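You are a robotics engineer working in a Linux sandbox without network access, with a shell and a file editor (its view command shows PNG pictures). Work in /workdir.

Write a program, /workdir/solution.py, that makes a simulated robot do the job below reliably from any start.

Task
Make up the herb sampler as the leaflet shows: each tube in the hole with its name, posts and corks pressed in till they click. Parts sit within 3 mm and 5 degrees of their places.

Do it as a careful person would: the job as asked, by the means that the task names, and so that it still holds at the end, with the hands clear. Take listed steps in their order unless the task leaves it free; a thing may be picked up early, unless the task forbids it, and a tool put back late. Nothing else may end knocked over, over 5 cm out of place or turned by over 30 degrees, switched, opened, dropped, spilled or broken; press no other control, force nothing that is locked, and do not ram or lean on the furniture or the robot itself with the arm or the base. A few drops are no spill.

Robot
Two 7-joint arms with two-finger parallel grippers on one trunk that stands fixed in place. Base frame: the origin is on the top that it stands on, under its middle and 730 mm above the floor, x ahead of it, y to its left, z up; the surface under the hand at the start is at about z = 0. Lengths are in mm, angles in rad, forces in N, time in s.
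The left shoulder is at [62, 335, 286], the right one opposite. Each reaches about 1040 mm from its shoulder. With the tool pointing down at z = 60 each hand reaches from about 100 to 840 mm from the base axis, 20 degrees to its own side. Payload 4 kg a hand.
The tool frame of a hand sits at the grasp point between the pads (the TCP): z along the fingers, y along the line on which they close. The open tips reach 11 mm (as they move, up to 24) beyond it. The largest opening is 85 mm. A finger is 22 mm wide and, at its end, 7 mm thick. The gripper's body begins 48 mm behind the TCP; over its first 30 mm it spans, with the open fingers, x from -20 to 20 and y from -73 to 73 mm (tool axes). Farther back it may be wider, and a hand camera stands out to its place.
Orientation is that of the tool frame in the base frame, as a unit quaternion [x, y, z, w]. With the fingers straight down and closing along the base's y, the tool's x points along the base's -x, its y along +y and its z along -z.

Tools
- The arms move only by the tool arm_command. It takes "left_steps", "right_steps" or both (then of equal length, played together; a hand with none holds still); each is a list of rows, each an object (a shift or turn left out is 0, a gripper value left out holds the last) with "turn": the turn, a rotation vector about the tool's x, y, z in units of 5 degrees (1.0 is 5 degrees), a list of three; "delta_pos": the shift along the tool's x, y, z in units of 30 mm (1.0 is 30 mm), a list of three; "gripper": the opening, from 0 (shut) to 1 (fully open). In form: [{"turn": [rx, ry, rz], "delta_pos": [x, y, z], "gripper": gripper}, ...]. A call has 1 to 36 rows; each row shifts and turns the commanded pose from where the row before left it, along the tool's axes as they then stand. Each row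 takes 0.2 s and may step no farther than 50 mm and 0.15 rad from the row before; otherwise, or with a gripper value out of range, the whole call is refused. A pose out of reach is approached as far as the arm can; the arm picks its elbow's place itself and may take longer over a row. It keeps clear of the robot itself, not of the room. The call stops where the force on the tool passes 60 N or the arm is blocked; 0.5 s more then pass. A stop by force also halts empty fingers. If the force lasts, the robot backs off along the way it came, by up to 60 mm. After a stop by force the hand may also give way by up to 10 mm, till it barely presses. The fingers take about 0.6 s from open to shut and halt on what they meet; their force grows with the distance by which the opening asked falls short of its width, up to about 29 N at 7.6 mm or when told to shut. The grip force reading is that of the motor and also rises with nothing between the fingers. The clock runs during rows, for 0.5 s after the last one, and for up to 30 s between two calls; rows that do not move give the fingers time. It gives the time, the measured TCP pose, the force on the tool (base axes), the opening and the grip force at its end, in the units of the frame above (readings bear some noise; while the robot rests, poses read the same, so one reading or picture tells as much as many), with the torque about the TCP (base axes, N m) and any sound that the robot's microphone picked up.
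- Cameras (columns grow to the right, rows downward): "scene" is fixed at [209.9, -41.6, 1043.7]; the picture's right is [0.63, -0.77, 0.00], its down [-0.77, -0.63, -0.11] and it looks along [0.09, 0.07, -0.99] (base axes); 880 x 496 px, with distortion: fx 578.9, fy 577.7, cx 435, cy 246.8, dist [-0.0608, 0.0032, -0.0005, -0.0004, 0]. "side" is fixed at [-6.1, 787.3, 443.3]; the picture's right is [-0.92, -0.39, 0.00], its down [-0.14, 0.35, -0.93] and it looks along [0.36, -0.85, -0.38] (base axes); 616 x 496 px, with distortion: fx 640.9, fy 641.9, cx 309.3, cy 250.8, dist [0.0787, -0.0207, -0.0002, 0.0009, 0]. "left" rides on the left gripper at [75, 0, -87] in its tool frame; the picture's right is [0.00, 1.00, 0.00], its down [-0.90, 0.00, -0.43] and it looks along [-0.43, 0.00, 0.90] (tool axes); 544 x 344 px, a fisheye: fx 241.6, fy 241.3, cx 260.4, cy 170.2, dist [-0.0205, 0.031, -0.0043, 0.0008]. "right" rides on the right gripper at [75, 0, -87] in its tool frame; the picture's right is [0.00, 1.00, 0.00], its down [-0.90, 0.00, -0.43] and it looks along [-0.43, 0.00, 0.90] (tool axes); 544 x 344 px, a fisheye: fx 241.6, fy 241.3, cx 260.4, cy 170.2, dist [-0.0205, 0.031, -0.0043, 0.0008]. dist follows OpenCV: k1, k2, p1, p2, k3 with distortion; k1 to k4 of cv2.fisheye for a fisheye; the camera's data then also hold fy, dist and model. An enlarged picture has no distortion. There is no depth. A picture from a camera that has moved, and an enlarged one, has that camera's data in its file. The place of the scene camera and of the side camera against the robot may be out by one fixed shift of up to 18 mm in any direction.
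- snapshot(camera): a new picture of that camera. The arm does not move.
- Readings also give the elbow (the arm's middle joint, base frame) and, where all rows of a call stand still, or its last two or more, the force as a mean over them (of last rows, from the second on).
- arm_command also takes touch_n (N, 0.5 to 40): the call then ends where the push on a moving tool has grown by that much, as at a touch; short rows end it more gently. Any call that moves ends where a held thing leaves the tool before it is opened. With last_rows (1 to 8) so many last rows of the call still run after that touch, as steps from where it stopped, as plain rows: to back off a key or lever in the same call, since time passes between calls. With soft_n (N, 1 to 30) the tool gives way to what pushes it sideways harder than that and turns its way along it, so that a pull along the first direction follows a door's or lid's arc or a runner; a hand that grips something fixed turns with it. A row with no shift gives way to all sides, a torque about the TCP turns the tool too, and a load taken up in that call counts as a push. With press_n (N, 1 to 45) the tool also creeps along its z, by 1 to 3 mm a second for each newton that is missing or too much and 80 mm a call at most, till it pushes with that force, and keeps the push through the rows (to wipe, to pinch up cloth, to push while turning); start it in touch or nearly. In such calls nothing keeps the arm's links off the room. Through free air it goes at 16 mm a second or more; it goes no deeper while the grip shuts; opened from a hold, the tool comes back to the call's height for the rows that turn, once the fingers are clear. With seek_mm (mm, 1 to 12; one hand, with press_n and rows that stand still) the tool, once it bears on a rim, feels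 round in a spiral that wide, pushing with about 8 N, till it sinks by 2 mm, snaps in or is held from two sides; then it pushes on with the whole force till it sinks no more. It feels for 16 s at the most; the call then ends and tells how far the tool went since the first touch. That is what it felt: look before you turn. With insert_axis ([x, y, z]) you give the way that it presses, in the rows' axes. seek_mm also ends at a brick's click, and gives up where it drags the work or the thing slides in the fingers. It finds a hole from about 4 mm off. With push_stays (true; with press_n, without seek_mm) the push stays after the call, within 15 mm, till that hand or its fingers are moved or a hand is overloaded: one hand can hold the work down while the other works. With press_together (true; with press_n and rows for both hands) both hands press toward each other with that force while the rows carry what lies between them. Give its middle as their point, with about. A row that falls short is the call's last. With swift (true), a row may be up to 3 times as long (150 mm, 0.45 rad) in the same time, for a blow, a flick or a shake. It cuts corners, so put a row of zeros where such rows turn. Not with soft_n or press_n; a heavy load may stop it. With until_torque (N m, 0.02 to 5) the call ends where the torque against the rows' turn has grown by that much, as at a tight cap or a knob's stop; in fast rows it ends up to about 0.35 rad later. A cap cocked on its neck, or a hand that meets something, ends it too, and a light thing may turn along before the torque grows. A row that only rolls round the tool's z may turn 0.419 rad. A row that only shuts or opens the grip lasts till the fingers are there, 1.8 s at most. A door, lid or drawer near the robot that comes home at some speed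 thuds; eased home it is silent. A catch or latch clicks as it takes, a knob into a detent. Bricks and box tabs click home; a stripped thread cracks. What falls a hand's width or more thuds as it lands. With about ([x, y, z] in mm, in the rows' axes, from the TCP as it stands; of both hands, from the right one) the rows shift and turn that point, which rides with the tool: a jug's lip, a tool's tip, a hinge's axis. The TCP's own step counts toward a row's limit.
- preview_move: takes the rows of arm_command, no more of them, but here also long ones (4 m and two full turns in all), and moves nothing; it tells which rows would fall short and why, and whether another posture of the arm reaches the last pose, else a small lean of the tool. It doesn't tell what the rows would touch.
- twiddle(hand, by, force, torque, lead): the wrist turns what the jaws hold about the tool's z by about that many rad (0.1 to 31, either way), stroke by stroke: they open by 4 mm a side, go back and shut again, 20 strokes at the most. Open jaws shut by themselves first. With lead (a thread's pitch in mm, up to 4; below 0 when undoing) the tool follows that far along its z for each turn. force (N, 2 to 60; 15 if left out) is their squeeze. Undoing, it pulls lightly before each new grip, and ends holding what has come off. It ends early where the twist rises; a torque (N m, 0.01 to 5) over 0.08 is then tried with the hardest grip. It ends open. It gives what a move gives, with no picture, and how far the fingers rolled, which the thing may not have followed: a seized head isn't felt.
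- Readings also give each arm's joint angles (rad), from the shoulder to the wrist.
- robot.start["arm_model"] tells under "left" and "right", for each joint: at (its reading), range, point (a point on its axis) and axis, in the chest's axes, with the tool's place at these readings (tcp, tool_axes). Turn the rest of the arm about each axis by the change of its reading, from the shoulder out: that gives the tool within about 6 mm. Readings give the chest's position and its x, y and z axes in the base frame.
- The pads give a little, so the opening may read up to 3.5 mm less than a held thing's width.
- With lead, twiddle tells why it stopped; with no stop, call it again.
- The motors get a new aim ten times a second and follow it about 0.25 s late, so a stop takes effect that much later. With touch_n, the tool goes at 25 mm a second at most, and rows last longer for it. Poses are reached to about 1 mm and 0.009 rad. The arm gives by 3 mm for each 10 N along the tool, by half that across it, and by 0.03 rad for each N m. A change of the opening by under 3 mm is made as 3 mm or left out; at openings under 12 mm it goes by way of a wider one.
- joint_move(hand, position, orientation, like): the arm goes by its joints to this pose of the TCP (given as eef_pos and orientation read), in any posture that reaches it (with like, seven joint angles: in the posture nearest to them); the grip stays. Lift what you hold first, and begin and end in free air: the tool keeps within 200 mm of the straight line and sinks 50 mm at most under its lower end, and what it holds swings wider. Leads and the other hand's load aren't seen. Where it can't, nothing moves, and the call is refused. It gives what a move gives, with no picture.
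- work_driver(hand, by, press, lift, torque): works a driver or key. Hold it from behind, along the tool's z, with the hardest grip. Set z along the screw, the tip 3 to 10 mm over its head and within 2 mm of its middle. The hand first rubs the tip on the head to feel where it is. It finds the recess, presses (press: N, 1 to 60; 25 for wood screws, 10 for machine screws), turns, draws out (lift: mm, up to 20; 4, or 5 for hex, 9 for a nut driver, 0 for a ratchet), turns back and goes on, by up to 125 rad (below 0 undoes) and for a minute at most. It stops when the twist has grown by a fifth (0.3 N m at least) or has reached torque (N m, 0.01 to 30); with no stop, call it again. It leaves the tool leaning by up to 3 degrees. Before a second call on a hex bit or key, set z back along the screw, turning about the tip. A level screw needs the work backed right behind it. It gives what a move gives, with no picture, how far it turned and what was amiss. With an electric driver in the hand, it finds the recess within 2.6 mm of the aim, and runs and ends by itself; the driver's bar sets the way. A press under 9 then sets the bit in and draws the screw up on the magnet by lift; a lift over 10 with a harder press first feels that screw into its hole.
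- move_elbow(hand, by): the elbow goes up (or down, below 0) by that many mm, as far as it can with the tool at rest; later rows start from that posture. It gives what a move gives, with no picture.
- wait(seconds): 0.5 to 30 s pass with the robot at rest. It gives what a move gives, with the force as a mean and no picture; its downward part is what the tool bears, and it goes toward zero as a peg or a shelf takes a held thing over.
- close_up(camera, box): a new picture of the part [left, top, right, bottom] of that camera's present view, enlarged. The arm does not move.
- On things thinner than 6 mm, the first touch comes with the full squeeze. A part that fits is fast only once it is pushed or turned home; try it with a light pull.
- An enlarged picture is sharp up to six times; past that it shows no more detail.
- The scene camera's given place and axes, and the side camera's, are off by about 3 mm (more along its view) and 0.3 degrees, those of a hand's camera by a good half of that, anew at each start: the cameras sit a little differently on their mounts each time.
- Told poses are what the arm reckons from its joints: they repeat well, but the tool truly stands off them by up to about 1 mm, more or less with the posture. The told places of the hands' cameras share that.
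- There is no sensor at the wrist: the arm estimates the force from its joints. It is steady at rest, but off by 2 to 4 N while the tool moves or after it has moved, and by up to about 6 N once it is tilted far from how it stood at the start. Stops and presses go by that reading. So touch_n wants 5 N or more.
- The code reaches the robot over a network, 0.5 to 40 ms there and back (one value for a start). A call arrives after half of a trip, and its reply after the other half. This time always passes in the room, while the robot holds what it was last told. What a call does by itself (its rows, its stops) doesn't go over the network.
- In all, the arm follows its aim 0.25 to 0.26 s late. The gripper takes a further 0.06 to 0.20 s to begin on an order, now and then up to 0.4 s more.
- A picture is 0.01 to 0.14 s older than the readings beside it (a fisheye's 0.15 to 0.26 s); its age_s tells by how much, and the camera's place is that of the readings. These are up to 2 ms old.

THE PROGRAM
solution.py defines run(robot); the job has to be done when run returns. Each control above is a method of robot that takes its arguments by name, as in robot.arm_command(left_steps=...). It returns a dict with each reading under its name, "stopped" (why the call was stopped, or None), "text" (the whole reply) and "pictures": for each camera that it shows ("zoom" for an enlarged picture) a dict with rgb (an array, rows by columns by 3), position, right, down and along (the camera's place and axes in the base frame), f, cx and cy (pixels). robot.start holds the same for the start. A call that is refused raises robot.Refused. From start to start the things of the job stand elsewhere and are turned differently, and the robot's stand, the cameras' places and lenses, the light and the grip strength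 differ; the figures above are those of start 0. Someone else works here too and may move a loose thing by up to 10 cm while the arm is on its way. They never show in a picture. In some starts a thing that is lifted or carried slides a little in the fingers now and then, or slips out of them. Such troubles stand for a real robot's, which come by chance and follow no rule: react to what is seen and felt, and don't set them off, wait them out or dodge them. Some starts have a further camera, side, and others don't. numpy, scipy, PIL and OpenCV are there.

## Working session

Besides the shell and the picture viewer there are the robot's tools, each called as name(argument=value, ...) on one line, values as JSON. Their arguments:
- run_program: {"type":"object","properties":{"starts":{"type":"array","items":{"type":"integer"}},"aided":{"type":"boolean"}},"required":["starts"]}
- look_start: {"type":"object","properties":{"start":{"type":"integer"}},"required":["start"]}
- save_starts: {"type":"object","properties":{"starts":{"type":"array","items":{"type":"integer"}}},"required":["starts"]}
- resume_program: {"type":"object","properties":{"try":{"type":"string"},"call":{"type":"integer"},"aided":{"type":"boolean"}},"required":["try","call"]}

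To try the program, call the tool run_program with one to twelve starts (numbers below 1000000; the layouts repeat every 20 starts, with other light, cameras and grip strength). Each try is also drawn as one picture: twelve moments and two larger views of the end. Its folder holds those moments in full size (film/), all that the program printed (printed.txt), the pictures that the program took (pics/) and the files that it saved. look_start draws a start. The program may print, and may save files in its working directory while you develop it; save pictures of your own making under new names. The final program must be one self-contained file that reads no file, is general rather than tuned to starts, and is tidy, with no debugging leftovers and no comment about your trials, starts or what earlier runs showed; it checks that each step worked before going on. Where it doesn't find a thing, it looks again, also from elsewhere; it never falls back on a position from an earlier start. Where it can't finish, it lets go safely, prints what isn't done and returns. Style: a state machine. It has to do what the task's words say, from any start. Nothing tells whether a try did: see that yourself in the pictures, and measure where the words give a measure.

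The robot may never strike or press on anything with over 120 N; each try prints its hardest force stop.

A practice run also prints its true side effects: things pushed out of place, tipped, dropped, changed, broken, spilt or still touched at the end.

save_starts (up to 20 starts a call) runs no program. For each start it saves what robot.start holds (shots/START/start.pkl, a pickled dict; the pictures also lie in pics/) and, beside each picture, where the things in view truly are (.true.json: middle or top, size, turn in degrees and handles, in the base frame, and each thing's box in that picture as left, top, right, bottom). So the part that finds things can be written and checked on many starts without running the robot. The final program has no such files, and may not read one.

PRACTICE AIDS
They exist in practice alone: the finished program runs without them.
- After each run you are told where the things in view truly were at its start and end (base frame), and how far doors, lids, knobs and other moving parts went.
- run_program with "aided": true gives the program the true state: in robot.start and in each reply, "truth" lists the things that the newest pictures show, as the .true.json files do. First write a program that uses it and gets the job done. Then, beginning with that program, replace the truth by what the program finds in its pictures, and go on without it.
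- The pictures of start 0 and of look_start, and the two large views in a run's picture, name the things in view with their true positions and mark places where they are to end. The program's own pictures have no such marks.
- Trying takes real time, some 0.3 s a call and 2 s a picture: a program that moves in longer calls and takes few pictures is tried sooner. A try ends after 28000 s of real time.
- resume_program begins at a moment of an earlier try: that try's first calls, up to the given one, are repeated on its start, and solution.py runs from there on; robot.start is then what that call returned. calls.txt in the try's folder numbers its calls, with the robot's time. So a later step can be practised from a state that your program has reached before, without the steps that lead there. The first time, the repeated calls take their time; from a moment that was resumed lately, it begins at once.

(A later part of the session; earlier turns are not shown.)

```bash
cd /workdir && cat src/c_arm.py
```

```text
# ---------------------------------------------------------------- arms

FULL_OPENING = 85.0
ROW_SHIFT, ROW_TURN, MOST_ROWS = 45.0, 0.14, 36
HIGH_UP, LINK_RADIUS, ELBOW_RADIUS = 330.0, 80.0, 72.0


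class NoWay(Trouble):
    """An arm can't get where it was sent; nothing has been touched."""


class Dropped(Trouble):
    """The held part has left the fingers."""

    def __init__(self, thing):
        super().__init__(f'a {thing.shape.name} slipped out of the fingers')
        self.thing = thing


def tool_axes(yaw, tilt=0.0):
    """The tool with its camera toward the heading yaw + 180 and its wrist leaning toward yaw."""
    return leaning(yaw, tilt) @ np.diag([-1.0, 1.0, -1.0])


def tool_angles(R):
    yaw = azimuth(R[:, 1]) - 90
    return yaw, np.degrees(np.arctan2(-R[:, 2] @ heading(yaw), -R[2, 2]))


def fingertip(opening):
    """How far the fingertips reach beyond the TCP."""
    return np.sqrt(57.15 ** 2 - (opening / 2 - 5.9) ** 2) - 32.85


def hand_balls(opening):
    """Fingers, body, camera and wrist as balls (x, y, z, radius) in the tool's axes."""
    y, tip = opening / 2, fingertip(opening)
    side = [(x, y + 3.5, tip - back, 3.5) for x in (-8.5, 0, 8.5) for back in (2.5, 9, 16, 23, 30)]
    for sign in (-1, 1):
        side += [(11 * sign, y + 8, tip - 45, 9), (5 * sign, y + 23, tip - 52, 11),
                 (11 * sign, y / 2 + 10, tip / 2 - 61, 9)]
    side += [(0, y / 2 + 42, tip / 2 - 64, 15), (0, 55, -80, 17), (0, 20, -72, 24),
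             (48, 24, -175, 33)]
    middle = [(81, 0, -100, 27), (55, 0, -125, 20)] + [(0, 0, -z, 48) for z in range(112, 320, 33)]
    return np.vstack([side, np.array(side) * [1, -1, 1, 1], middle])


def carried(balls, places, axes):
    """The balls for each of many tool poses."""
    centres = places[:, None] + balls[:, :3] @ axes.transpose(0, 2, 1)
    return np.dstack([centres, np.tile(balls[:, 3], (len(places), 1))])


def stacked(poses):
    return np.array([pose.p for pose in poses]), np.array([pose.R for pose in poses])


def in_steps(poses, step=ROW_SHIFT):
    """The way on from the first pose through the others, in steps that one row can take."""
    path = []
    for here, there in zip(poses, poses[1:]):
        turn, shift = rotation_vector(there.R @ here.R.T), there.p - here.p
        count = max(1, int(np.ceil(max(norm(shift) / step, norm(turn) / ROW_TURN))))
        path += [here.moved(k / count * shift, k / count * turn) for k in range(1, count + 1)]
    return path


def plumb_line(start, end):
    """The poses after one pose on the way up or down to another."""
    count = int(np.ceil((norm(end.p - start.p) - 1) / 40))
    return [Pose(p, end.R) for p in np.linspace(start.p, end.p, count + 1)[1:]]


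class Chain:
    """The joints of one arm."""
    UPPER, FORE, WRIST = 420.8, 314.4, 309.5

    def __init__(self, model, chest):
        self.model, self.chest, self.limits = model, chest, np.array(model['range'])
        points, axes, tool = self.forward(np.zeros(7))
        self.signs = np.sign(axes[:, 1:].sum(1))
        self.shoulder = np.r_[points[0, :2], points[1, 2]]
        self.stretched = tool.R

    def forward(self, joints):
        """A point on each joint's axis, these axes, and the tool's pose."""
        model, moved, points, axes = self.model, Pose(self.chest), [], []
        for angle, point, axis in zip(joints - model['at'], model['point'], model['axis']):
            points.append(moved.world(point))
            axes.append(moved.R @ axis)
            moved = moved @ Pose(point, rotation(angle * unit(axis))) @ Pose(-np.array(point))
        tool = moved @ Pose(model['tcp'], np.array(model['tool_axes']).T)
        return np.array(points), np.array(axes), tool

    def elbows_along(self, joints, poses):
        """Where the elbow goes while the joints follow tool poses with the least motion."""
        points, axes, tool = self.forward(joints)
        elbows = []
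        for pose in poses:
            slopes = np.c_[np.cross(axes, tool.p - points), axes].T
            gap = np.r_[pose.p - tool.p, rotation_vector(pose.R @ tool.R.T)]
            joints = joints + np.linalg.pinv(slopes) @ gap
            points, axes, tool = self.forward(joints)
            elbows.append(points[3])
        return np.array(elbows)

    def postures(self, places, axes):
        """For each tool pose the joint angles with the elbow at its highest, and that elbow."""
        wrists = places - self.WRIST * axes[:, :, 2]
        span, chord = norm(wrists - self.shoulder)[:, None], unit(wrists - self.shoulder)
        hinge = unit(np.cross(UP, chord))
        along = np.clip((span ** 2 + self.UPPER ** 2 - self.FORE ** 2) / (2 * span * self.UPPER),
                        -1, 1)
        upper = along * chord + np.sqrt(1 - along ** 2) * np.cross(chord, hinge)
        elbows = self.shoulder + self.UPPER * upper
        fore = unit(wrists - elbows)
        first, second = (np.stack([np.cross(hinge, z), hinge, z], -1) for z in (upper, fore))
        shoulder = self.euler(first, (upper * chord)[:, :2].sum(1))
        bend = np.arccos(np.clip((upper * fore).sum(1), -1, 1))
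        wrist = self.euler(second.swapaxes(1, 2) @ axes @ self.stretched.T, 1)
        return np.c_[shoulder, bend, wrist] * self.signs, elbows

    @staticmethod
    def euler(M, sense):
        """Turns about z, y and z again that make up M, the middle one of the given sense."""
        sign = np.where(sense < 0, -1, 1)
        return np.stack([np.arctan2(sign * M[..., 1, 2], sign * M[..., 0, 2]),
                         sign * np.arccos(np.clip(M[..., 2, 2], -1, 1)),
                         np.arctan2(sign * M[..., 2, 1], -sign * M[..., 2, 0])], -1)

    def lean(self, joints):
        """How far the upper arm leans toward the hand in postures."""
        return joints[:, 1] * self.signs[1]

    def leeway(self, joints):
        """How far postures are from the joints' ends and from the arm's dead points."""
        ends = np.minimum(joints - self.limits[:, 0], self.limits[:, 1] - joints).min(1)
        return np.min([ends, abs(joints[:, 3]) - 0.4, abs(joints[:, 5]) - 0.2], axis=0)

    def link_balls(self, elbows, places, axes):
        """The upper arm and the forearm as balls, for each of many tool poses."""
        share, wrists = np.linspace(0, 1, 5)[:, None, None], places - self.WRIST * axes[:, :, 2]
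        centres = np.vstack([elbows + 0.6 * share[1:] * (self.shoulder - elbows),
                             elbows + share * (wrists - elbows)]).swapaxes(0, 1)
        return np.dstack([centres, np.full(centres.shape[:2], LINK_RADIUS)])


class Room:
    """Where everything is, and what the arms have to keep clear of."""
    FAR_WALL, RIGHT_WALL = 410.0, 680.0     # from the board's middle
    MAST = np.array([(-0.19 * z, 0, z, 35 if z < 750 else 90) for z in range(50, 850, 90)])

    def __init__(self):
        self.things, self.arms, self.board, self.base = [], [], None, None
        self.clicked = False

    def all(self, shape):
        return [thing for thing in self.things if thing.shape is shape]

    def rivals(self, shape):
        """The things in whose place a part of a shape can't be."""
        return [thing for thing in self.things
                if (shape, thing.shape) not in ((TUBE, CUP), (RAIL, POST))]

    def rack(self):
        return [self.base] + [thing for thing in self.things if thing.seat is not None]

    def move_rack(self, pose):
        level = Pose([*pose.p[:2], self.base.pose.p[2]], leaning(azimuth(pose.R[:, 0])))
        for thing in self.rack()[1:]:
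            thing.pose = level @ self.base.pose.inverse() @ thing.pose
        self.base.pose = level

    def seat(self, shape, number):
        """Where a part is to end."""
        x, z = SEATS[shape][number]
        return self.base.pose @ Pose([x, 0, z])

    def free_seats(self, shape, but=None):
        taken = {thing.seat for thing in self.all(shape) if thing is not but}
        numbers = [number for number in range(len(SEATS[shape])) if number not in taken]
        if shape is CORK:
            return [tube.seat for tube in self.all(TUBE) if tube.done and tube.seat in numbers]
        return numbers

    def inside(self, points):
        """How far points lie within the board's edges, seen from above."""
        return (BOARD.half - abs(self.board.pose.local(points)))[..., :2].min(-1)

    def clearance(self, balls, skip=()):
        """The least gap between each set of balls and the loose things, 40 mm at most."""
        centres, radii = balls[..., :3], balls[..., 3]
        gaps = np.full(radii.shape, 40.0)
        for thing in self.things:
            if thing not in skip:
                near = norm(centres - thing.pose.p) - radii < thing.shape.size + 40
                gaps[near] = np.minimum(gaps[near], thing.distance(centres[near]) - radii[near])
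        return gaps.min(-1)

    def fixed_clearance(self, balls, arm):
        """The same for the table, the board, the walls, the mast and the other arm."""
        centres = balls[..., :3]
        gaps = centres[..., 2]
        if self.board:
            x, y, _ = np.moveaxis(self.board.pose.local(centres), -1, 0)
            gaps = np.min([gaps, self.board.distance(centres), x + self.RIGHT_WALL,
                           y + self.FAR_WALL], axis=0)
        for ball in np.vstack([self.MAST] + [a.bulk for a in self.arms if a is not arm]):
            gaps = np.minimum(gaps, norm(centres - ball[:3]) - ball[3])
        return (gaps - balls[..., 3]).min(-1)


class Arm:
    """One arm with its gripper and camera."""

    def __init__(self, robot, name, room):
        self.robot, self.name, self.room = robot, name, room
        self.chain = Chain(robot.start['arm_model'][name], robot.start['chest position'])
        self.load = None        # the held part, its pose in the tool's axes
        self.load_width = 0.0
        self.shunned = []       # tool poses that did not work
        self.read(robot.start)
        self.stay()
        self.lens = robot.start['pictures'][name]
        self.lens_pose = self.pose
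        self.mount_error = Pose()
        self.rest = np.array([380, np.copysign(460, self.chain.shoulder[1]), 300])

    def read(self, reply):
        def value(key):
            return np.array(reply[f'{self.name}_{key}'], float)
        self.pose = Pose(value('eef_pos'), Rotation.from_quat(value('orientation')).as_matrix())
        self.joints, self.elbow = value('joint angles'), value('elbow')
        self.opening = float(value('gripper_width'))
        self.room.clicked |= any(text.startswith('heard') and ('snap' in text or 'click' in text)
                                 for text in reply.get('text', '').splitlines())

    def balls(self, pose=None):
        return carried(hand_balls(self.opening), *stacked([pose or self.pose]))[0]

    def stay(self):
        """Note the room that the arm takes up while the other one works."""
        spine = self.pose.world([(0, 0, -z) for z in (30, 130, 220, Chain.WRIST)])
        self.bulk = np.vstack([np.c_[spine, [95, 115, 80, 70]],
                               self.chain.link_balls(self.elbow[None], *stacked([self.pose]))[0]])

    # -- moving

    def check(self, reply):
        """Take in the reply to a move; tells why the move was stopped, if it was."""
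        self.read(reply)
        stopped = reply['stopped'] or ''
        if self.load and ('left the tool' in stopped or self.opening < self.load_width - 5):
            lost, self.load = self.load, None
            raise Dropped(lost.at(self.pose @ lost.pose))
        if 'passed its limit' in stopped or 'blocked' in stopped:
            raise Trouble(f'the {self.name} arm ran into something')
        return stopped

    def command(self, rows, **options):
        return self.check(self.robot.arm_command(**{f'{self.name}_steps': rows}, **options))

    def rows(self, path):
        return [{'delta_pos': (here.local(there.p) / 30).tolist(),
                 'turn': (np.degrees(rotation_vector(here.R.T @ there.R)) / 5).tolist()}
                for here, there in zip([self.pose] + path, path)]

    def elbow_fits(self, elbows):
        return self.room.fixed_clearance(np.c_[elbows, [ELBOW_RADIUS] * len(elbows)][:, None],
                                         self) > 0

    def checked_rows(self, poses, step):
        """The rows through poses, unless they lead down and bring the elbow to a wall."""
        path = in_steps([self.pose, *poses], step)
        if path[-1].p[2] < self.pose.p[2] - 5 and not self.elbow_fits(
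                self.chain.elbows_along(self.joints, path)).all():
            self.shunned.append(path[-1])
            raise NoWay(f'there is no room for the {self.name} elbow')
        return self.rows(path)

    def move(self, *poses, opening=None):
        """Straight from pose to pose, through free air."""
        rows = self.checked_rows(poses, ROW_SHIFT)
        if opening is not None:
            rows[0]['gripper'] = opening / FULL_OPENING
        for first in range(0, len(rows), MOST_ROWS):
            stopped = self.command(rows[first:first + MOST_ROWS])
            if stopped:
                raise Trouble(f'the {self.name} arm stopped: {stopped}')
        if self.pose.apart(poses[-1])[0] > 3:
            self.command(self.rows(in_steps([self.pose, poses[-1]]))[:MOST_ROWS])

    def rise(self, height):
        self.move(self.pose.moved(height * UP))

    def feel(self, goal, force, step):
        """Slowly toward a pose; tells whether the tool met something on the way."""
        step = max(step, norm(goal.p - self.pose.p) / (MOST_ROWS - 1))
        return bool(self.command(self.checked_rows([goal], step), touch_n=force))

    def push(self, goal, force):
        """Down to a pose and on against what is there, till the push has grown to a force.
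        Returns how far above the pose the tool ends."""
        self.feel(goal.moved(-(3 + 0.45 * force) * UP), force, 1.4)
        return self.pose.p[2] - goal.p[2]

    def grip(self, opening):
        self.command([{'gripper': opening / FULL_OPENING}])

    def posture_at(self, pose):
        return self.chain.postures(*stacked([pose]))[0][0]

    def swing(self, goal):
        """To a pose by the joints, into the posture that the plans count on."""
        try:
            self.check(self.robot.joint_move(
                hand=self.name, position=goal.p.tolist(), like=self.posture_at(goal).tolist(),
                orientation=Rotation.from_matrix(goal.R).as_quat().tolist()))
        except self.robot.Refused:
            return False
        return True

    def follow(self, path, opening=None):
        """Along closely spaced poses. Left to itself the elbow drifts aside, so the arm stops
        to raise it again. Tells whether it got to the end."""
        while path:
            places, axes = stacked([self.pose] + path)
            tops = self.chain.postures(places, axes)[1]
            if norm(tops[0] - self.elbow) > 50:
                by = tops[0, 2] - self.elbow[2] + 40
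                self.check(self.robot.move_elbow(hand=self.name, by=by))
            elbows = self.chain.elbows_along(self.joints, path)
            fits = self.elbow_fits(elbows)
            if not fits[0]:
                return False
            count = max(1, np.argmin(np.r_[fits & (norm(elbows - tops[1:]) < 100), False]))
            self.move(*path[:count], opening=opening)
            if not self.is_at(path[count - 1], 4):
                return False
            path = path[count:]
        return True

    def glide(self, goal, opening):
        """Up or down, level over whatever is in the way, and down; tells whether it got there."""
        for across in itertools.islice(self.paths(goal, max(opening or 0, self.opening)), 4):
            if self.can_follow(across + [goal]):
                if (self.follow(plumb_line(self.pose, across[0])) and
                        self.follow(across[1:], opening)):
                    self.follow(plumb_line(across[-1], goal))
                break
        return self.is_at(goal)

    def travel(self, goal, opening=None):
        if not (self.glide(goal, opening) or self.detour(goal) and self.glide(goal, opening)):
            self.shunned.append(goal)
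            raise NoWay(f'the {self.name} arm did not get to {goal.p.round()}')

    def park(self):
        """Out of the way of the other arm and of the scene camera."""
        self.untwist()
        if norm(self.pose.p - self.rest) > 40:
            self.travel(self.pick_yaw(self.rest))
            self.untwist()
        self.stay()

    def untwist(self):
        """Past a dead point the arm can come into a mirrored posture: swing it back."""
        if abs(self.posture_at(self.pose) - self.joints).max() > 1.8:
            self.detour(self.pick_yaw(self.rest))

    def is_at(self, goal, slack=1):
        gap, angle = self.pose.apart(goal)
        return gap < 5 * slack and angle < 3 * slack

    def can_follow(self, path):
        rows = self.rows(in_steps([self.pose] + path))
        try:
            reply = self.robot.preview_move(**{f'{self.name}_steps': rows[:MOST_ROWS]})
        except self.robot.Refused:
            return False
        return 'would fall short' not in reply['text']

    def detour(self, goal):
        """High up, then by the joints to above the goal; tells whether it got there."""
        start, above = (Pose([*pose.p[:2], max(pose.p[2], HIGH_UP)], pose.R)
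                        for pose in (self.pose, goal))
        self.move(start)
        if self.swing(above):
            return True
        self.move(Pose(start.p, tool_axes(tool_angles(start.R)[0])))
        upright = Pose(above.p, tool_axes(tool_angles(goal.R)[0]))
        return self.swing(upright) or self.swing(self.pick_yaw(self.rest)) and self.swing(upright)

    # -- planning

    def paths(self, goal, opening):
        """Clear level ways to above a pose. Those on which the upper arm leans back come last:
        it then passes the shoulder's dead point."""
        (yaw, tilt), (end_yaw, end_tilt) = tool_angles(self.pose.R), tool_angles(goal.R)
        short = wrap(end_yaw - yaw)
        level = max(self.pose.p[2], goal.p[2])
        heights = np.r_[level:max(level, HIGH_UP) + 1:25, level - 40:goal.p[2]:-40]
        worse = []
        for height, (turn, upright) in itertools.product(
                heights, ((short, False), (short, True), (short - np.copysign(360, short), True))):
            first = np.r_[self.pose.p[:2], height, yaw, tilt]
            last = np.r_[goal.p[:2], height, yaw + turn, end_tilt]
            stops = [first] + [np.r_[end[:4], 0] for end in (first, last) if upright] + [last]
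            steps = [first]
            for a, b in zip(stops, stops[1:]):
                count = 1 + int(max(norm(b[:3] - a[:3]) / 42, norm(b[3:] - a[3:]) / 7.5))
                steps += list(np.linspace(a, b, count + 1)[1:])
            across = [Pose(step[:3], tool_axes(*step[3:])) for step in steps]
            if self.is_clear(across, goal, opening):
                leans = self.chain.lean(self.chain.postures(*stacked([self.pose, *across, goal]))[0])
                if leans.min() > min(leans[0], leans[-1], 0.08) - 0.03:
                    yield across
                else:
                    worse.append(across)
        yield from worse

    def is_clear(self, across, goal, opening):
        up, down = plumb_line(self.pose, across[0]), plumb_line(across[-1], goal)
        between = [Pose((a.p + b.p) / 2, a.R) for a, b in zip(across, across[1:])]
        places, axes = stacked(up + across + down)
        joints, elbows = self.chain.postures(places, axes)
        joints[:, 6] = np.unwrap(np.r_[self.joints[6], joints[:, 6]])[1:]
        leeway, lean = self.chain.leeway(joints), self.chain.lean(joints)
        if (leeway.min() < min(leeway[0] - 0.02, 0.03) or leeway[-1] < 0 or
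                lean.min() < min(lean[len(up)], lean[-1], 0) - 0.25):
            return False
        hand = hand_balls(opening)
        links = self.chain.link_balls(elbows, places, axes)
        balls = np.hstack([carried(hand, places, axes), links])
        if min(self.room.clearance(balls).min(), self.room.fixed_clearance(balls, self).min()) < 0:
            return False
        balls = carried(np.vstack([hand, self.load.balls()]) if self.load else hand,
                        *stacked(across + between))
        return min(self.room.clearance(balls).min(),
                   self.room.fixed_clearance(balls, self).min()) > 14

    def costs(self, poses, opening, skip=(), back=None, lowest=0, least_gap=1.5):
        """How awkward each tool pose is, infinite where it can't be taken. The hand comes in
        along its fingers from a distance back, or else from above."""
        places, axes = stacked(poses)
        entries = places + (50 * UP if back is None else -back * axes[:, :, 2])
        stages = places, entries, entries * [1, 1, 0] + self.rest * UP
        joints, elbows = zip(*(self.chain.postures(stage, axes) for stage in stages))
        leeway = np.minimum(*map(self.chain.leeway, joints[:2]))
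        ok = (leeway > 0.1) & (np.ptp([posture[:, 6] for posture in joints], axis=0) < 2)
        costs = np.full(len(poses), np.inf)
        if ok.any():
            links = np.hstack([self.chain.link_balls(elbow, stage, axes)[ok]
                               for elbow, stage in zip(elbows, stages)])
            *hand, overhead = (carried(hand_balls(opening), stage[ok], axes[ok])
                               for stage in (0.6 * places + 0.4 * entries, *stages))
            gap = self.room.clearance(np.hstack(hand + [links]), skip)
            berth = self.room.fixed_clearance(np.hstack([links, overhead]), self)
            free = (gap > least_gap) & (berth > 20)
            free &= self.room.fixed_clearance(np.hstack(hand), self) > lowest
            costs[ok] = np.where(free, 3 * ramp(1 - gap / 12) + 10 * ramp(1 - berth / 90), np.inf)
        for pose in self.shunned:
            costs += 10 * (norm(places - pose.p) < 120) * (axes[:, :, 2] @ pose.axis > 0.93)
        across = -np.sign(self.rest[1]) * (places[:, 1] - 0.6 * Chain.WRIST * axes[:, 1, 2])
        backward = np.maximum(0.25 - self.chain.lean(joints[0]), 0)
        return costs + 15 * ramp(0.5 - leeway) + 1.2 * ramp(across / 100) + 4 * backward

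    def effort(self, poses):
        """How far the joints have to go to each pose."""
        return norm(self.chain.postures(*stacked(poses))[0] - self.joints)

    def pick_yaw(self, place):
        """The handiest upright tool pose at a place."""
        poses = [Pose(place, tool_axes(yaw)) for yaw in range(0, 360, 15)]
        return poses[np.argmin(self.costs(poses, self.opening) + 0.2 * self.effort(poses))]

    # -- looking

    def look(self, things=(), margin=10.0):
        """An enlarged picture of things and of margin mm around them, or else the whole view."""
        self.read(self.robot.wait(seconds=0.5))
        lens = View(self.lens, self.pose @ self.lens_pose.inverse())
        if len(things):
            points = np.vstack([thing.outline(lens.pose.p, 5)[0] for thing in things])
            picture = enlarged(self.robot, self.name, lens, points, margin)
        else:
            picture = self.robot.snapshot(camera=self.name)['pictures'][self.name]
        balls = self.balls()
        return View(picture, self.pose @ self.mount_error @ self.pose.inverse(),
                    balls[norm(balls[:, :3] - lens.pose.p) > 45])
```

```bash
cd /workdir && cat src/d_survey.py src/e_plan.py
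```

```text
# ---------------------------------------------------------------- finding things

WORK_AREA = np.array([[90.0, -620.0], [620.0, 560.0]])
OVERVIEW_PIXEL = 0.5


def resting(shape, pitch, yaws=(0,), ground=BOARD_TOP):
    """A thing at x = y = 0 as it rests on the board, in several headings."""
    return [Thing(shape, Pose((ground + shape.height(pitch)) * UP, leaning(yaw, pitch)),
                  top_known=shape is not POST) for yaw in yaws]


TEMPLATES = {
    BASE: [resting(BASE, 0, np.arange(-180, 0, 2.5))],
    RAIL: [resting(RAIL, 0, np.arange(-180, 0, 2.5))],
    TUBE: [resting(TUBE, 0)],
    POST: [resting(POST, 90, np.arange(-180, 0, 7.5))],
    CORK: [resting(CORK, 0), resting(CORK, 180), resting(CORK, 90, range(0, 360, 15)),
           resting(CORK, 68, range(0, 360, 15))]}
FALLEN = {
    RAIL: [resting(RAIL, pitch, np.arange(0, 360, 2.5), ground)
           for pitch, ground in ((3, 26), (10, 22), (17, 16))],
    TUBE: [resting(TUBE, 90, range(0, 360, 6))] + [
        resting(TUBE, pitch, range(0, 360, step), 22)
        for pitch, step in ((14, 30), (30, 15), (48, 10), (70, 8), (110, 8))]}


def overview(robot, lens):
    """Close-ups of the scene camera's view, joined into one picture that looks straight down."""
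    (low, high), eye = WORK_AREA, lens.pose.p
    size = ((high - low) / OVERVIEW_PIXEL).astype(int)
    whole = View({'rgb': np.zeros((size[1], size[0], 3), np.uint8), 'position': eye, 'right': X,
                  'down': -Y, 'along': -UP, 'f': eye[2] / OVERVIEW_PIXEL,
                  'cx': (eye[0] - low[0]) / OVERVIEW_PIXEL,
                  'cy': (high[1] - eye[1]) / OVERVIEW_PIXEL})
    corners = np.array(list(itertools.product(*WORK_AREA.T, [0])))
    grid = np.array(list(itertools.product(*np.linspace(low, high, 80).T, [0])))
    grid, tile = grid[lens.covers(grid)], lens.size / 4
    for cell in np.unique(lens.project(grid) // tile, axis=0):
        box = np.clip([cell * tile - [4, 3], (cell + 1) * tile + [4, 3]], 0, lens.size)
        part = View(robot.close_up(camera='scene', box=box.astype(int).ravel().tolist())
                    ['pictures']['zoom'])
        shared = grid[part.covers(grid)]
        gain = np.median((lens.colours(shared) + 1) / (part.colours(shared) + 1))
        warp = cv2.getPerspectiveTransform(*(view.project(corners).astype(np.float32)
                                             for view in (part, whole)))
        cv2.warpPerspective(cv2.convertScaleAbs(part.rgb, alpha=gain), warp, tuple(size),
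                            whole.rgb, borderMode=cv2.BORDER_TRANSPARENT)
    return whole.picture


def tints(colours):
    """Colours without their brightness."""
    logs = np.log(colours + 4)
    return logs - logs.mean(-1, keepdims=True)


def hue(colours):
    r, g, b = np.median(colours, axis=0)
    return np.degrees(np.arctan2(np.sqrt(3) * (g - b), 2 * r - g - b))


class Palette:
    """How one camera sees the wood of the base and the labels of its holes."""

    def __init__(self, view, base):
        def patch(x, y):
            return view.colours(base.pose.world([(x + i, y + j, BASE.top)
                                                 for i in (-8, -4, 0, 4, 8) for j in (-2, 0, 2)]))
        self.wood = tints(np.median([patch(x, -LABEL_ROW) for x in TUBE_HOLES], axis=(0, 1)))
        self.labels = np.array([hue(patch(x, LABEL_ROW)) for x in TUBE_HOLES])

    def shows_herbs(self, view, tube):
        """Whether a fallen tube is seen from its side, and what is in it has another hue than
        wood, or a much fuller one."""
        colours = tints(view.colours(tube.pose.world(TUBE.CORE)))
        fullness = colours @ self.wood / (self.wood @ self.wood)
        herbal = (fullness > 1.3) | (norm(colours - np.outer(fullness, self.wood)) > 0.1)
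        return herbal.mean() > 0.5 and not tube.is_end_on(view.pose.p)

    def judged(self, view, thing):
        """A tube with the colour of its band, or a part with a lower score if it isn't of wood."""
        if thing.shape is TUBE:
            eye = thing.pose.local(view.pose.p)
            off = wrap(hue(view.colours(thing.pose.world(TUBE.colour_spots(eye)))) - self.labels)
            side_on = min(norm(unit(eye)[:2]) / 0.3, 1) ** 4    # from above the band hardly shows
            return replace(thing, hues=side_on * np.minimum(abs(off), 40) ** 2)
        if isinstance(thing.shape, Plate):
            return thing
        rim = thing.outline(view.pose.p, 3)[0]
        off = norm(tints(view.colours(0.7 * rim + 0.3 * thing.pose.p)) - self.wood)
        return replace(thing, score=thing.score - max(np.percentile(off, 75) - 0.2, 0))


def explained(view, thing, others):
    """Whether a thing would lie in one of the others or behind it."""
    sight = thing.pose.p + np.outer(np.arange(0, 300, 1.5), unit(view.pose.p - thing.pose.p))
    *centres, radii = thing.balls().T
    return any(other.distance(sight).min() < 0 or
               (other.distance(np.transpose(centres)) < radii - 6).any()
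               for other in others if norm(other.pose.p - sight).min() < other.shape.size + 60)


def candidates(view, room, templates, area, cell, count, plausible=None):
    """Things like the templates that may rest on the board or the table in an area."""
    found = []
    for group in templates:
        hits = filter(plausible, search(view, group, *area, cell, 0.3, 40 * count))
        found += [settled(view, room, guess, 1.3 * cell) for hit in itertools.islice(hits, count)
                  for guess in grounded(view, room, hit, hit.pose.p[2] - BOARD_TOP)]
    return found


def grounded(view, room, thing, height):
    """A thing moved along the line of sight to a height over the board or the table beside it."""
    ray = thing.pose.p - view.pose.p
    high, low = (thing.at(thing.pose.moved((ground + height - thing.pose.p[2]) * ray / ray[2]))
                 for ground in (BOARD_TOP, 0))
    return [high] * bool(room.inside(high.pose.p) > -3) + [low] * bool(room.inside(low.pose.p) < -5)


def settled(view, room, thing, slack):
    """Fit a resting thing that may be off by about slack mm. One that has fallen lies flat, or
    else leans on something at any slant and height."""
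    shape = thing.shape
    ways = freedoms([slack * X, slack * Y, 0.4 * UP], [min(4, 120 / shape.size) * UP])
    if not thing.is_fallen:
        return fit([view], thing, ways, 2.2 * slack)
    pitch, turns = (90, [1.5 * X, 1.5 * Y]) if shape is TUBE else (0, [1.5 * X, Y, 0.4 * UP])
    slants = freedoms([X, Y, 3 * unit(thing.pose.p - view.pose.p)], turns @ thing.pose.R.T)
    for size, reach in ((1, 3.5), (0.5, 1.1)):
        thing = fit([view], thing, size * slack * slants, reach * slack)
    level = thing.at(Pose(thing.pose.p, leaning(azimuth(thing.lengthwise), pitch)))
    return best_of([replace(thing, score=thing.score - 0.04)] + [
        fit([view], flat, ways, 2.2 * slack)
        for flat in grounded(view, room, level, shape.height(pitch))])


def best_of(things):
    return max(things, key=lambda thing: thing.score, default=None)


def sure_of(thing, least, name):
    if not thing or thing.score < least:
        raise Trouble(f'the {name} is not in sight')
    return thing


def same_way_up(pose, earlier):
    """Both ends of a post look alike: keep the one that was its top."""
    return pose if pose.axis @ earlier.axis > 0 else pose @ Pose(R=leaning(0, 180))


def steadied(believed, seen, grip, eye):
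    """A held part's pose without what a picture tells poorly: slight turns, and a change of
    depth that would mean that it has moved sideways in the fingers rather than down."""
    turn = rotation_vector(seen.R @ believed.R.T)
    turn *= turn @ turn / (turn @ turn + np.radians(1) ** 2)
    shift, sight = seen.world(believed.local(grip)) - grip, unit(grip - eye)
    weighted = sight * [32, 32, 1]
    shift -= sight * np.clip(weighted @ shift / (weighted @ sight + 1), -2.5, 2.5)
    return Pose(grip + shift, rotation(turn)) @ Pose(-grip) @ believed


def around(point, reach):
    return point[:2] + [[-reach], [reach]]


def board_seen(view, board):
    """The board where a camera that may be out of place makes it out, in height too."""
    for reach in (24, 8, 3):
        ways = freedoms(reach * np.diag([0.4, 0.4, 0.7]), [max(0.3, reach / 24) * UP])
        board = fit([view], board, ways, reach)
    return board


def find_board(view):
    templates = [Thing(BOARD, Pose(BOARD.top * UP, leaning(yaw))) for yaw in range(50, 131, 2)]
    hits = search(view, templates, *around(WORK_AREA.mean(0), 300), 4, 0.3, 3)
    return best_of(board_seen(view, hit) for hit in hits)


def find_leaflet(view, board):
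    """The leaflet, which stands leaning back behind the board."""
    templates = [Thing(LEAFLET, Pose(132 * UP, leaning(yaw, -62) @ leaning(90)))
                 for yaw in range(-16, 17, 2)]
    hits = search(view, templates, *(board.pose.p[:2] + [[170, -260], [350, 260]]), 5, 0.1, 12)
    return best_of(fit([view], hit.at(hit.pose.moved(back * X)), freedoms([6 * X, 6 * Y], [2 * UP]),
                       14) for hit in hits for back in (-14, 0, 14, 28))


def balls_of(things):
    return np.vstack([NO_BALLS] + [thing.balls() for thing in things])


def rack_seen(view, room, reach, others=(), change=Pose()):
    """The base as a picture shows it and the rail on it, if the rack stands about where it did
    before a change. Other things may hide a part of it."""
    parts = [thing.at(change @ thing.pose) for thing in room.rack()]
    ways = freedoms([0.5 * reach * X, 0.5 * reach * Y, 0.4 * UP], [0.2 * reach * UP])
    plates = [part for part in parts if part.shape in (BASE, RAIL)]
    fits = [fit([view], plate, ways, reach,
                balls_of([part for part in parts[1:] if part is not plate] + list(others)))
            for plate in plates]
    scores = np.array([seen.score for seen in fits])
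    weights = (scores >= min(scores.max(), 0.5)) * (scores + 0.01)
    offsets = [(*(seen.pose.p - plate.pose.p)[:2], wrap(azimuth(seen.pose.R[:, 0]) -
                                                        azimuth(plate.pose.R[:, 0])))
               for seen, plate in zip(fits, plates)]
    x, y, turn = np.average(offsets, axis=0, weights=weights)
    return Thing(BASE, parts[0].pose.moved([x, y, 0], np.radians(turn) * UP), scores.max())


def find_rack(view, room, reach):
    """The base, wherever within reach mm the rack now stands."""
    top = ([rail for rail in room.all(RAIL) if rail.done] + [room.base])[0].pose
    shape = BASE if top is room.base.pose else RAIL
    templates = [Thing(shape, top.moved(-top.p * [1, 1, 0], np.radians(turn) * UP))
                 for turn in np.arange(-reach / 3, reach / 3, 2.5)]
    changes = [hit.pose @ top.inverse()
               for hit in search(view, templates, *around(top.p, reach), 2.5, 0.25, 4)]
    return best_of(rack_seen(view, room, 5, change=change) for change in [Pose()] + changes)


# ---------------------------------------------------------------- planning grasps

@dataclass
class Handling:
    """How a kind of part is gripped and put in."""
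    width: float        # between the pads
    depth: float        # how far the fingertips go past the point that is gripped
    points: tuple       # the points along the part that may be gripped, the best first
    most_tilt: float    # of the tool, when it puts the part into its seat
    pitches: tuple      # how it may be put down on the way: upright or lying
    sink: float         # how far it goes into its seat
    slack: float        # how far short of its seat it may stop and still be in
    push: float         # N, on the way in
    outlook: tuple      # how far above and beside its seat it waits while the camera aims


HANDLING = {POST: Handling(18, 8, (6, 14, -4, -14), 56, (90, -90), 11, 4, 10, (75, 0)),
            RAIL: Handling(42, 4, (0, 21, -21, 42, -42), 20, (), 11, 2.8, 8, (40, 75)),
            TUBE: Handling(25, 12, (38, 47), 56, (0, 90, -90), 71.5, 4, 8, (95, 0)),
            CORK: Handling(28, 6, (5.3,), 20, (0, 90, -90), 12.5, 6, 8, (45, 0))}
TILTS = (0, 15, -15, 30, -30, 38, -38, 45, -45, 52)
WIDE_GAP = 14.0
# Ways to find room for the fingers: how much wider than the part they open, how high their tips
# stay over the ground (the last clears a ring or the board's edge), their least gap, the cost.
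FINGER_ROOM = ((WIDE_GAP, 2, 1.5, 0), (7, 2, 1.5, 2), (WIDE_GAP, 10.7, 0, 4))
HOVER = 60.0
DETOUR_COST = {None: 0, 0: 7, 90: 14, -90: 14}


@dataclass
class Grasp:
    cost: float
    arm: Arm
    thing: Thing
    tool: Pose
    load: Thing
    opening: float
    nudge: object = None    # the tool's shift, where the thing is to be pushed and not lifted

    def back(self, distance):
        return self.tool @ Pose(-distance * UP)


@dataclass
class Placing:
    cost: float
    target: Pose
    seat: int


def grip_on(thing, yaw, tilt, along, lift=2.0):
    """The tool pose that grips a thing at a point along it, and the thing as it is then held."""
    shape, handling, axes = thing.shape, HANDLING[thing.shape], tool_axes(yaw, tilt)
    pitch = np.degrees(np.arctan2(thing.pose.axis @ heading(yaw), thing.pose.axis[2]))
    part = Pose(thing.pose.p, leaning(yaw, pitch if thing.top_known else pitch % 180))
    depth = 0.5 if shape is POST and abs(pitch) > 135 else handling.depth   # to lay it down flat
    tips = part.world(along * (X if shape is RAIL else UP)) + depth * axes[:, 2]
    ground = part.p[2] - shape.height(pitch)
    tips[2] = max(tips[2], ground + lift + 11 * abs(np.sin(np.radians(tilt))))
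    tool = Pose(tips - fingertip(handling.width) * axes[:, 2], axes)
    return tool, replace(thing, pose=tool.inverse() @ part, former=thing.former + (thing.pose,))


def tilt_cost(tilt):
    return 0.6 * (tilt / 45) ** 2 + 1.0 * (tilt < -20)


class Planner:
    """Chooses grasps, and the places where they bring a part."""

    def __init__(self, room):
        self.room = room

    def best_grasp(self, things):
        """The grasp that brings one of the things into its seat, or nearer to that."""
        options = [(grasp.cost + DETOUR_COST[pitch], pitch, grasp)
                   for arm, thing in itertools.product(self.room.arms, things)
                   for grasp in self.grasps(arm, thing)
                   for pitch in self.ends(grasp.load, thing)]
        best, found = None, 0
        for cost, pitch, grasp in sorted(options, key=lambda option: option[0]):
            if found == 8 or best and cost >= best.cost:
                break
            placing = self.placing(grasp.arm, grasp.load, pitch, grasp.thing)
            if placing:
                found += 1
                if not best or cost + placing.cost < best.cost:
                    best = replace(grasp, cost=cost + placing.cost)
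        return best

    def clearing(self, things):
        """The grasp that takes away the nearest cork that may be in the way of the things."""
        gaps = {cork: min(thing.distance(cork.pose.p) for thing in things)
                for cork in self.room.all(CORK) if cork.seat is None and cork not in things}
        grasps = (self.best_grasp([cork]) for cork in sorted(gaps, key=gaps.get) if gaps[cork] < 70)
        return next(filter(None, grasps), None)

    def nudging(self, things):
        """The way to push one of the things with the shut fingers to where it can be grasped."""
        for reach in (30, 60, 90):
            options = [nudge for thing in things for shift in self.slides(thing, reach)
                       for nudge in self.nudges(thing, shift) if np.isfinite(nudge.cost)]
            if options:
                return min(options, key=lambda nudge: nudge.cost)
        return None

    def slides(self, thing, reach):
        """The free shifts of a thing that lies loose: lengthwise, so that it doesn't roll."""
        room = self.room
        for turn in (0, 180) if thing.seat is None and abs(thing.lengthwise[2]) < 0.5 else ():
            shift = reach * heading(azimuth(thing.lengthwise) + turn)
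            balls = thing.balls() + np.linspace(0, np.r_[shift, 0], 13)[:, None]
            gaps = np.minimum(room.clearance(balls, [thing]), room.fixed_clearance(balls, None))
            same_ground = room.inside(thing.pose.p) * room.inside(thing.pose.p + shift) > 0
            if same_ground and gaps.min() > gaps[0] - 2:
                yield shift

    def nudges(self, thing, shift):
        """The ways to shift a thing by its rear end, if it can then be grasped."""
        start, thing.pose = thing.pose, thing.pose.moved(shift)
        grasp, thing.pose = self.best_grasp([thing]), start
        rear = start.p - (thing.shape.size + 14) * unit(shift)
        rear[2] -= thing.shape.height(90 * (thing.shape is not RAIL))
        way = shift + 4 * unit(shift)
        for arm, lift in itertools.product(self.room.arms if grasp else (), (3, 11.5)):
            tools = [Pose(rear + (lift + fingertip(0)) * UP, tool_axes(azimuth(shift) + turn))
                     for turn in range(0, 360, 90)]
            costs = np.max([arm.costs([tool.moved(share * way) for tool in tools], 0, [thing],
                                      least_gap=0) for share in np.linspace(0, 1, 6)], axis=0)
            for cost, tool in zip(costs, tools):
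                yield Grasp(grasp.cost + cost + 0.4 * lift, arm, thing, tool, None, 0, way)

    def best_placing(self, arm, aside):
        """Where to bring the part that an arm holds; aside rules out its seats."""
        for pitch in self.ends(arm.load):
            placing = not (aside and pitch is None) and self.placing(arm, arm.load, pitch)
            if placing:
                return placing
        return None

    def grasps(self, arm, thing):
        """For each way of holding a thing, the handiest grasp that is clear."""
        handling = HANDLING[thing.shape]
        sides = ([range(0, 360, 15)] if abs(thing.lengthwise[2]) > 0.97 else
                 [[azimuth(thing.lengthwise)], [azimuth(thing.lengthwise) + 180]])
        ways = itertools.product(sides, (0,) if thing.shape is RAIL else TILTS,
                                 enumerate(handling.points))
        for yaws, tilt, (rank, along) in ways:
            guess = 0 if thing.top_known else 3 * (heading(yaws[0]) @ thing.pose.axis < 0)
            too_low = tilt or thing.shape in (POST, RAIL)
            for gap, lift, least_gap, extra in FINGER_ROOM[:2 if too_low else 3]:
                tools, loads = zip(*(grip_on(thing, yaw, tilt, along, lift) for yaw in yaws))
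                costs = arm.costs(tools, handling.width + gap, [thing], HOVER, 0, least_gap)
                costs += extra + guess + 0.3 * rank + tilt_cost(tilt) + 0.15 * arm.effort(tools)
                k = np.argmin(costs)
                if np.isfinite(costs[k]):
                    yield Grasp(costs[k], arm, thing, tools[k], loads[k], handling.width + gap)
                    break

    def ends(self, load, thing=None):
        """How a held part can be put down: in a seat (None), or elsewhere at some pitch."""
        handling = HANDLING[load.shape]

        def tilt(pitch):
            return abs(tool_angles(leaning(0, pitch) @ load.pose.R.T)[1])
        seats = [None] if self.seats(load, thing) and tilt(0) < handling.most_tilt else []
        return seats + [pitch for pitch in handling.pitches if tilt(pitch) < 58]

    def seats(self, load, thing):
        return [number for number in self.room.free_seats(load.shape, thing)
                if load.shape is not TUBE or number == load.herb]

    def placing(self, arm, load, pitch, thing=None):
        """The handiest way to put a load into a seat, or down elsewhere at a pitch."""
        shape, opening = load.shape, HANDLING[load.shape].width + WIDE_GAP
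        if pitch is None:
            options = [Placing(0, self.room.seat(shape, number) @ Pose(R=leaning(yaw)), number)
                       for number in self.seats(load, thing)
                       for yaw in range(0, 360, 180 if shape is RAIL else 15)]
            onward = 0
        else:
            options, onward = self.spare_places(load, pitch, thing)
        if not options:
            return None
        tools = [option.target @ load.pose.inverse() for option in options]
        costs = (arm.costs(tools, opening, [thing], lowest=-3) + onward +
                 tilt_cost(tool_angles(tools[0].R)[1]) + 0.1 * arm.effort(tools))
        k = np.argmin(costs)
        return replace(options[k], cost=costs[k]) if np.isfinite(costs[k]) else None

    def spare_places(self, load, pitch, thing):
        """Ways to put a part down, and how handy it is to take it up from there. To put it
        down as it has lain before would get it nowhere."""
        shape, handling = load.shape, HANDLING[load.shape]
        options = [Placing(cost, Pose(spot + shape.height(pitch) * UP, leaning(yaw, pitch)), None)
                   for spot, cost in self.free_spots(shape, thing) for yaw in range(0, 360, 30)]
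        costs = []
        for turn, tilt in ((0, 45), (180, -45)) if options and pitch else ():
            tools, loads = zip(*(grip_on(load.at(option.target), azimuth(option.target.axis) + turn,
                                         tilt, handling.points[0]) for option in options))
            for arm in self.room.arms:
                seating = self.placing(arm, loads[0], None, thing)
                costs.append(arm.costs(tools, handling.width + WIDE_GAP, [thing], HOVER) +
                             tilt_cost(tilt) + (min(seating.cost, 8) if seating else 8))
        repeats = [sum(norm(pose.p - option.target.p) < 60 and
                       abs(pose.axis @ option.target.axis) > 0.7 for pose in load.former)
                   for option in options]
        return options, (np.min(costs or [0], axis=0).clip(0, 25) + 8 * np.array(repeats) +
                         [option.cost for option in options])

    def free_spots(self, shape, thing):
        """Places with room around them, and their costs: on the board and roomy is best."""
        room = self.room
        spots = room.board.pose.world(list(itertools.product(
            range(-460, 341, 10), range(-170, 121, 10), [0])))
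        inside = room.inside(spots)
        spots[:, 2] = BOARD_TOP * (inside > 0)
        balls = np.c_[spots + 10 * UP, np.full(len(spots), shape.size)][:, None]
        gaps = np.minimum(room.clearance(balls, [thing]), abs(inside) - shape.size + 15)
        costs = 3 * ramp(1 - gaps / 40) + (inside < 0) + norm(spots - room.base.pose.p) / 400
        free, chosen = gaps > 12, []
        while free.any() and len(chosen) < 20:
            k = np.argmin(np.where(free, costs, np.inf))
            chosen.append((spots[k], costs[k]))
            free &= norm(spots - spots[k]) > 55
        return chosen
```

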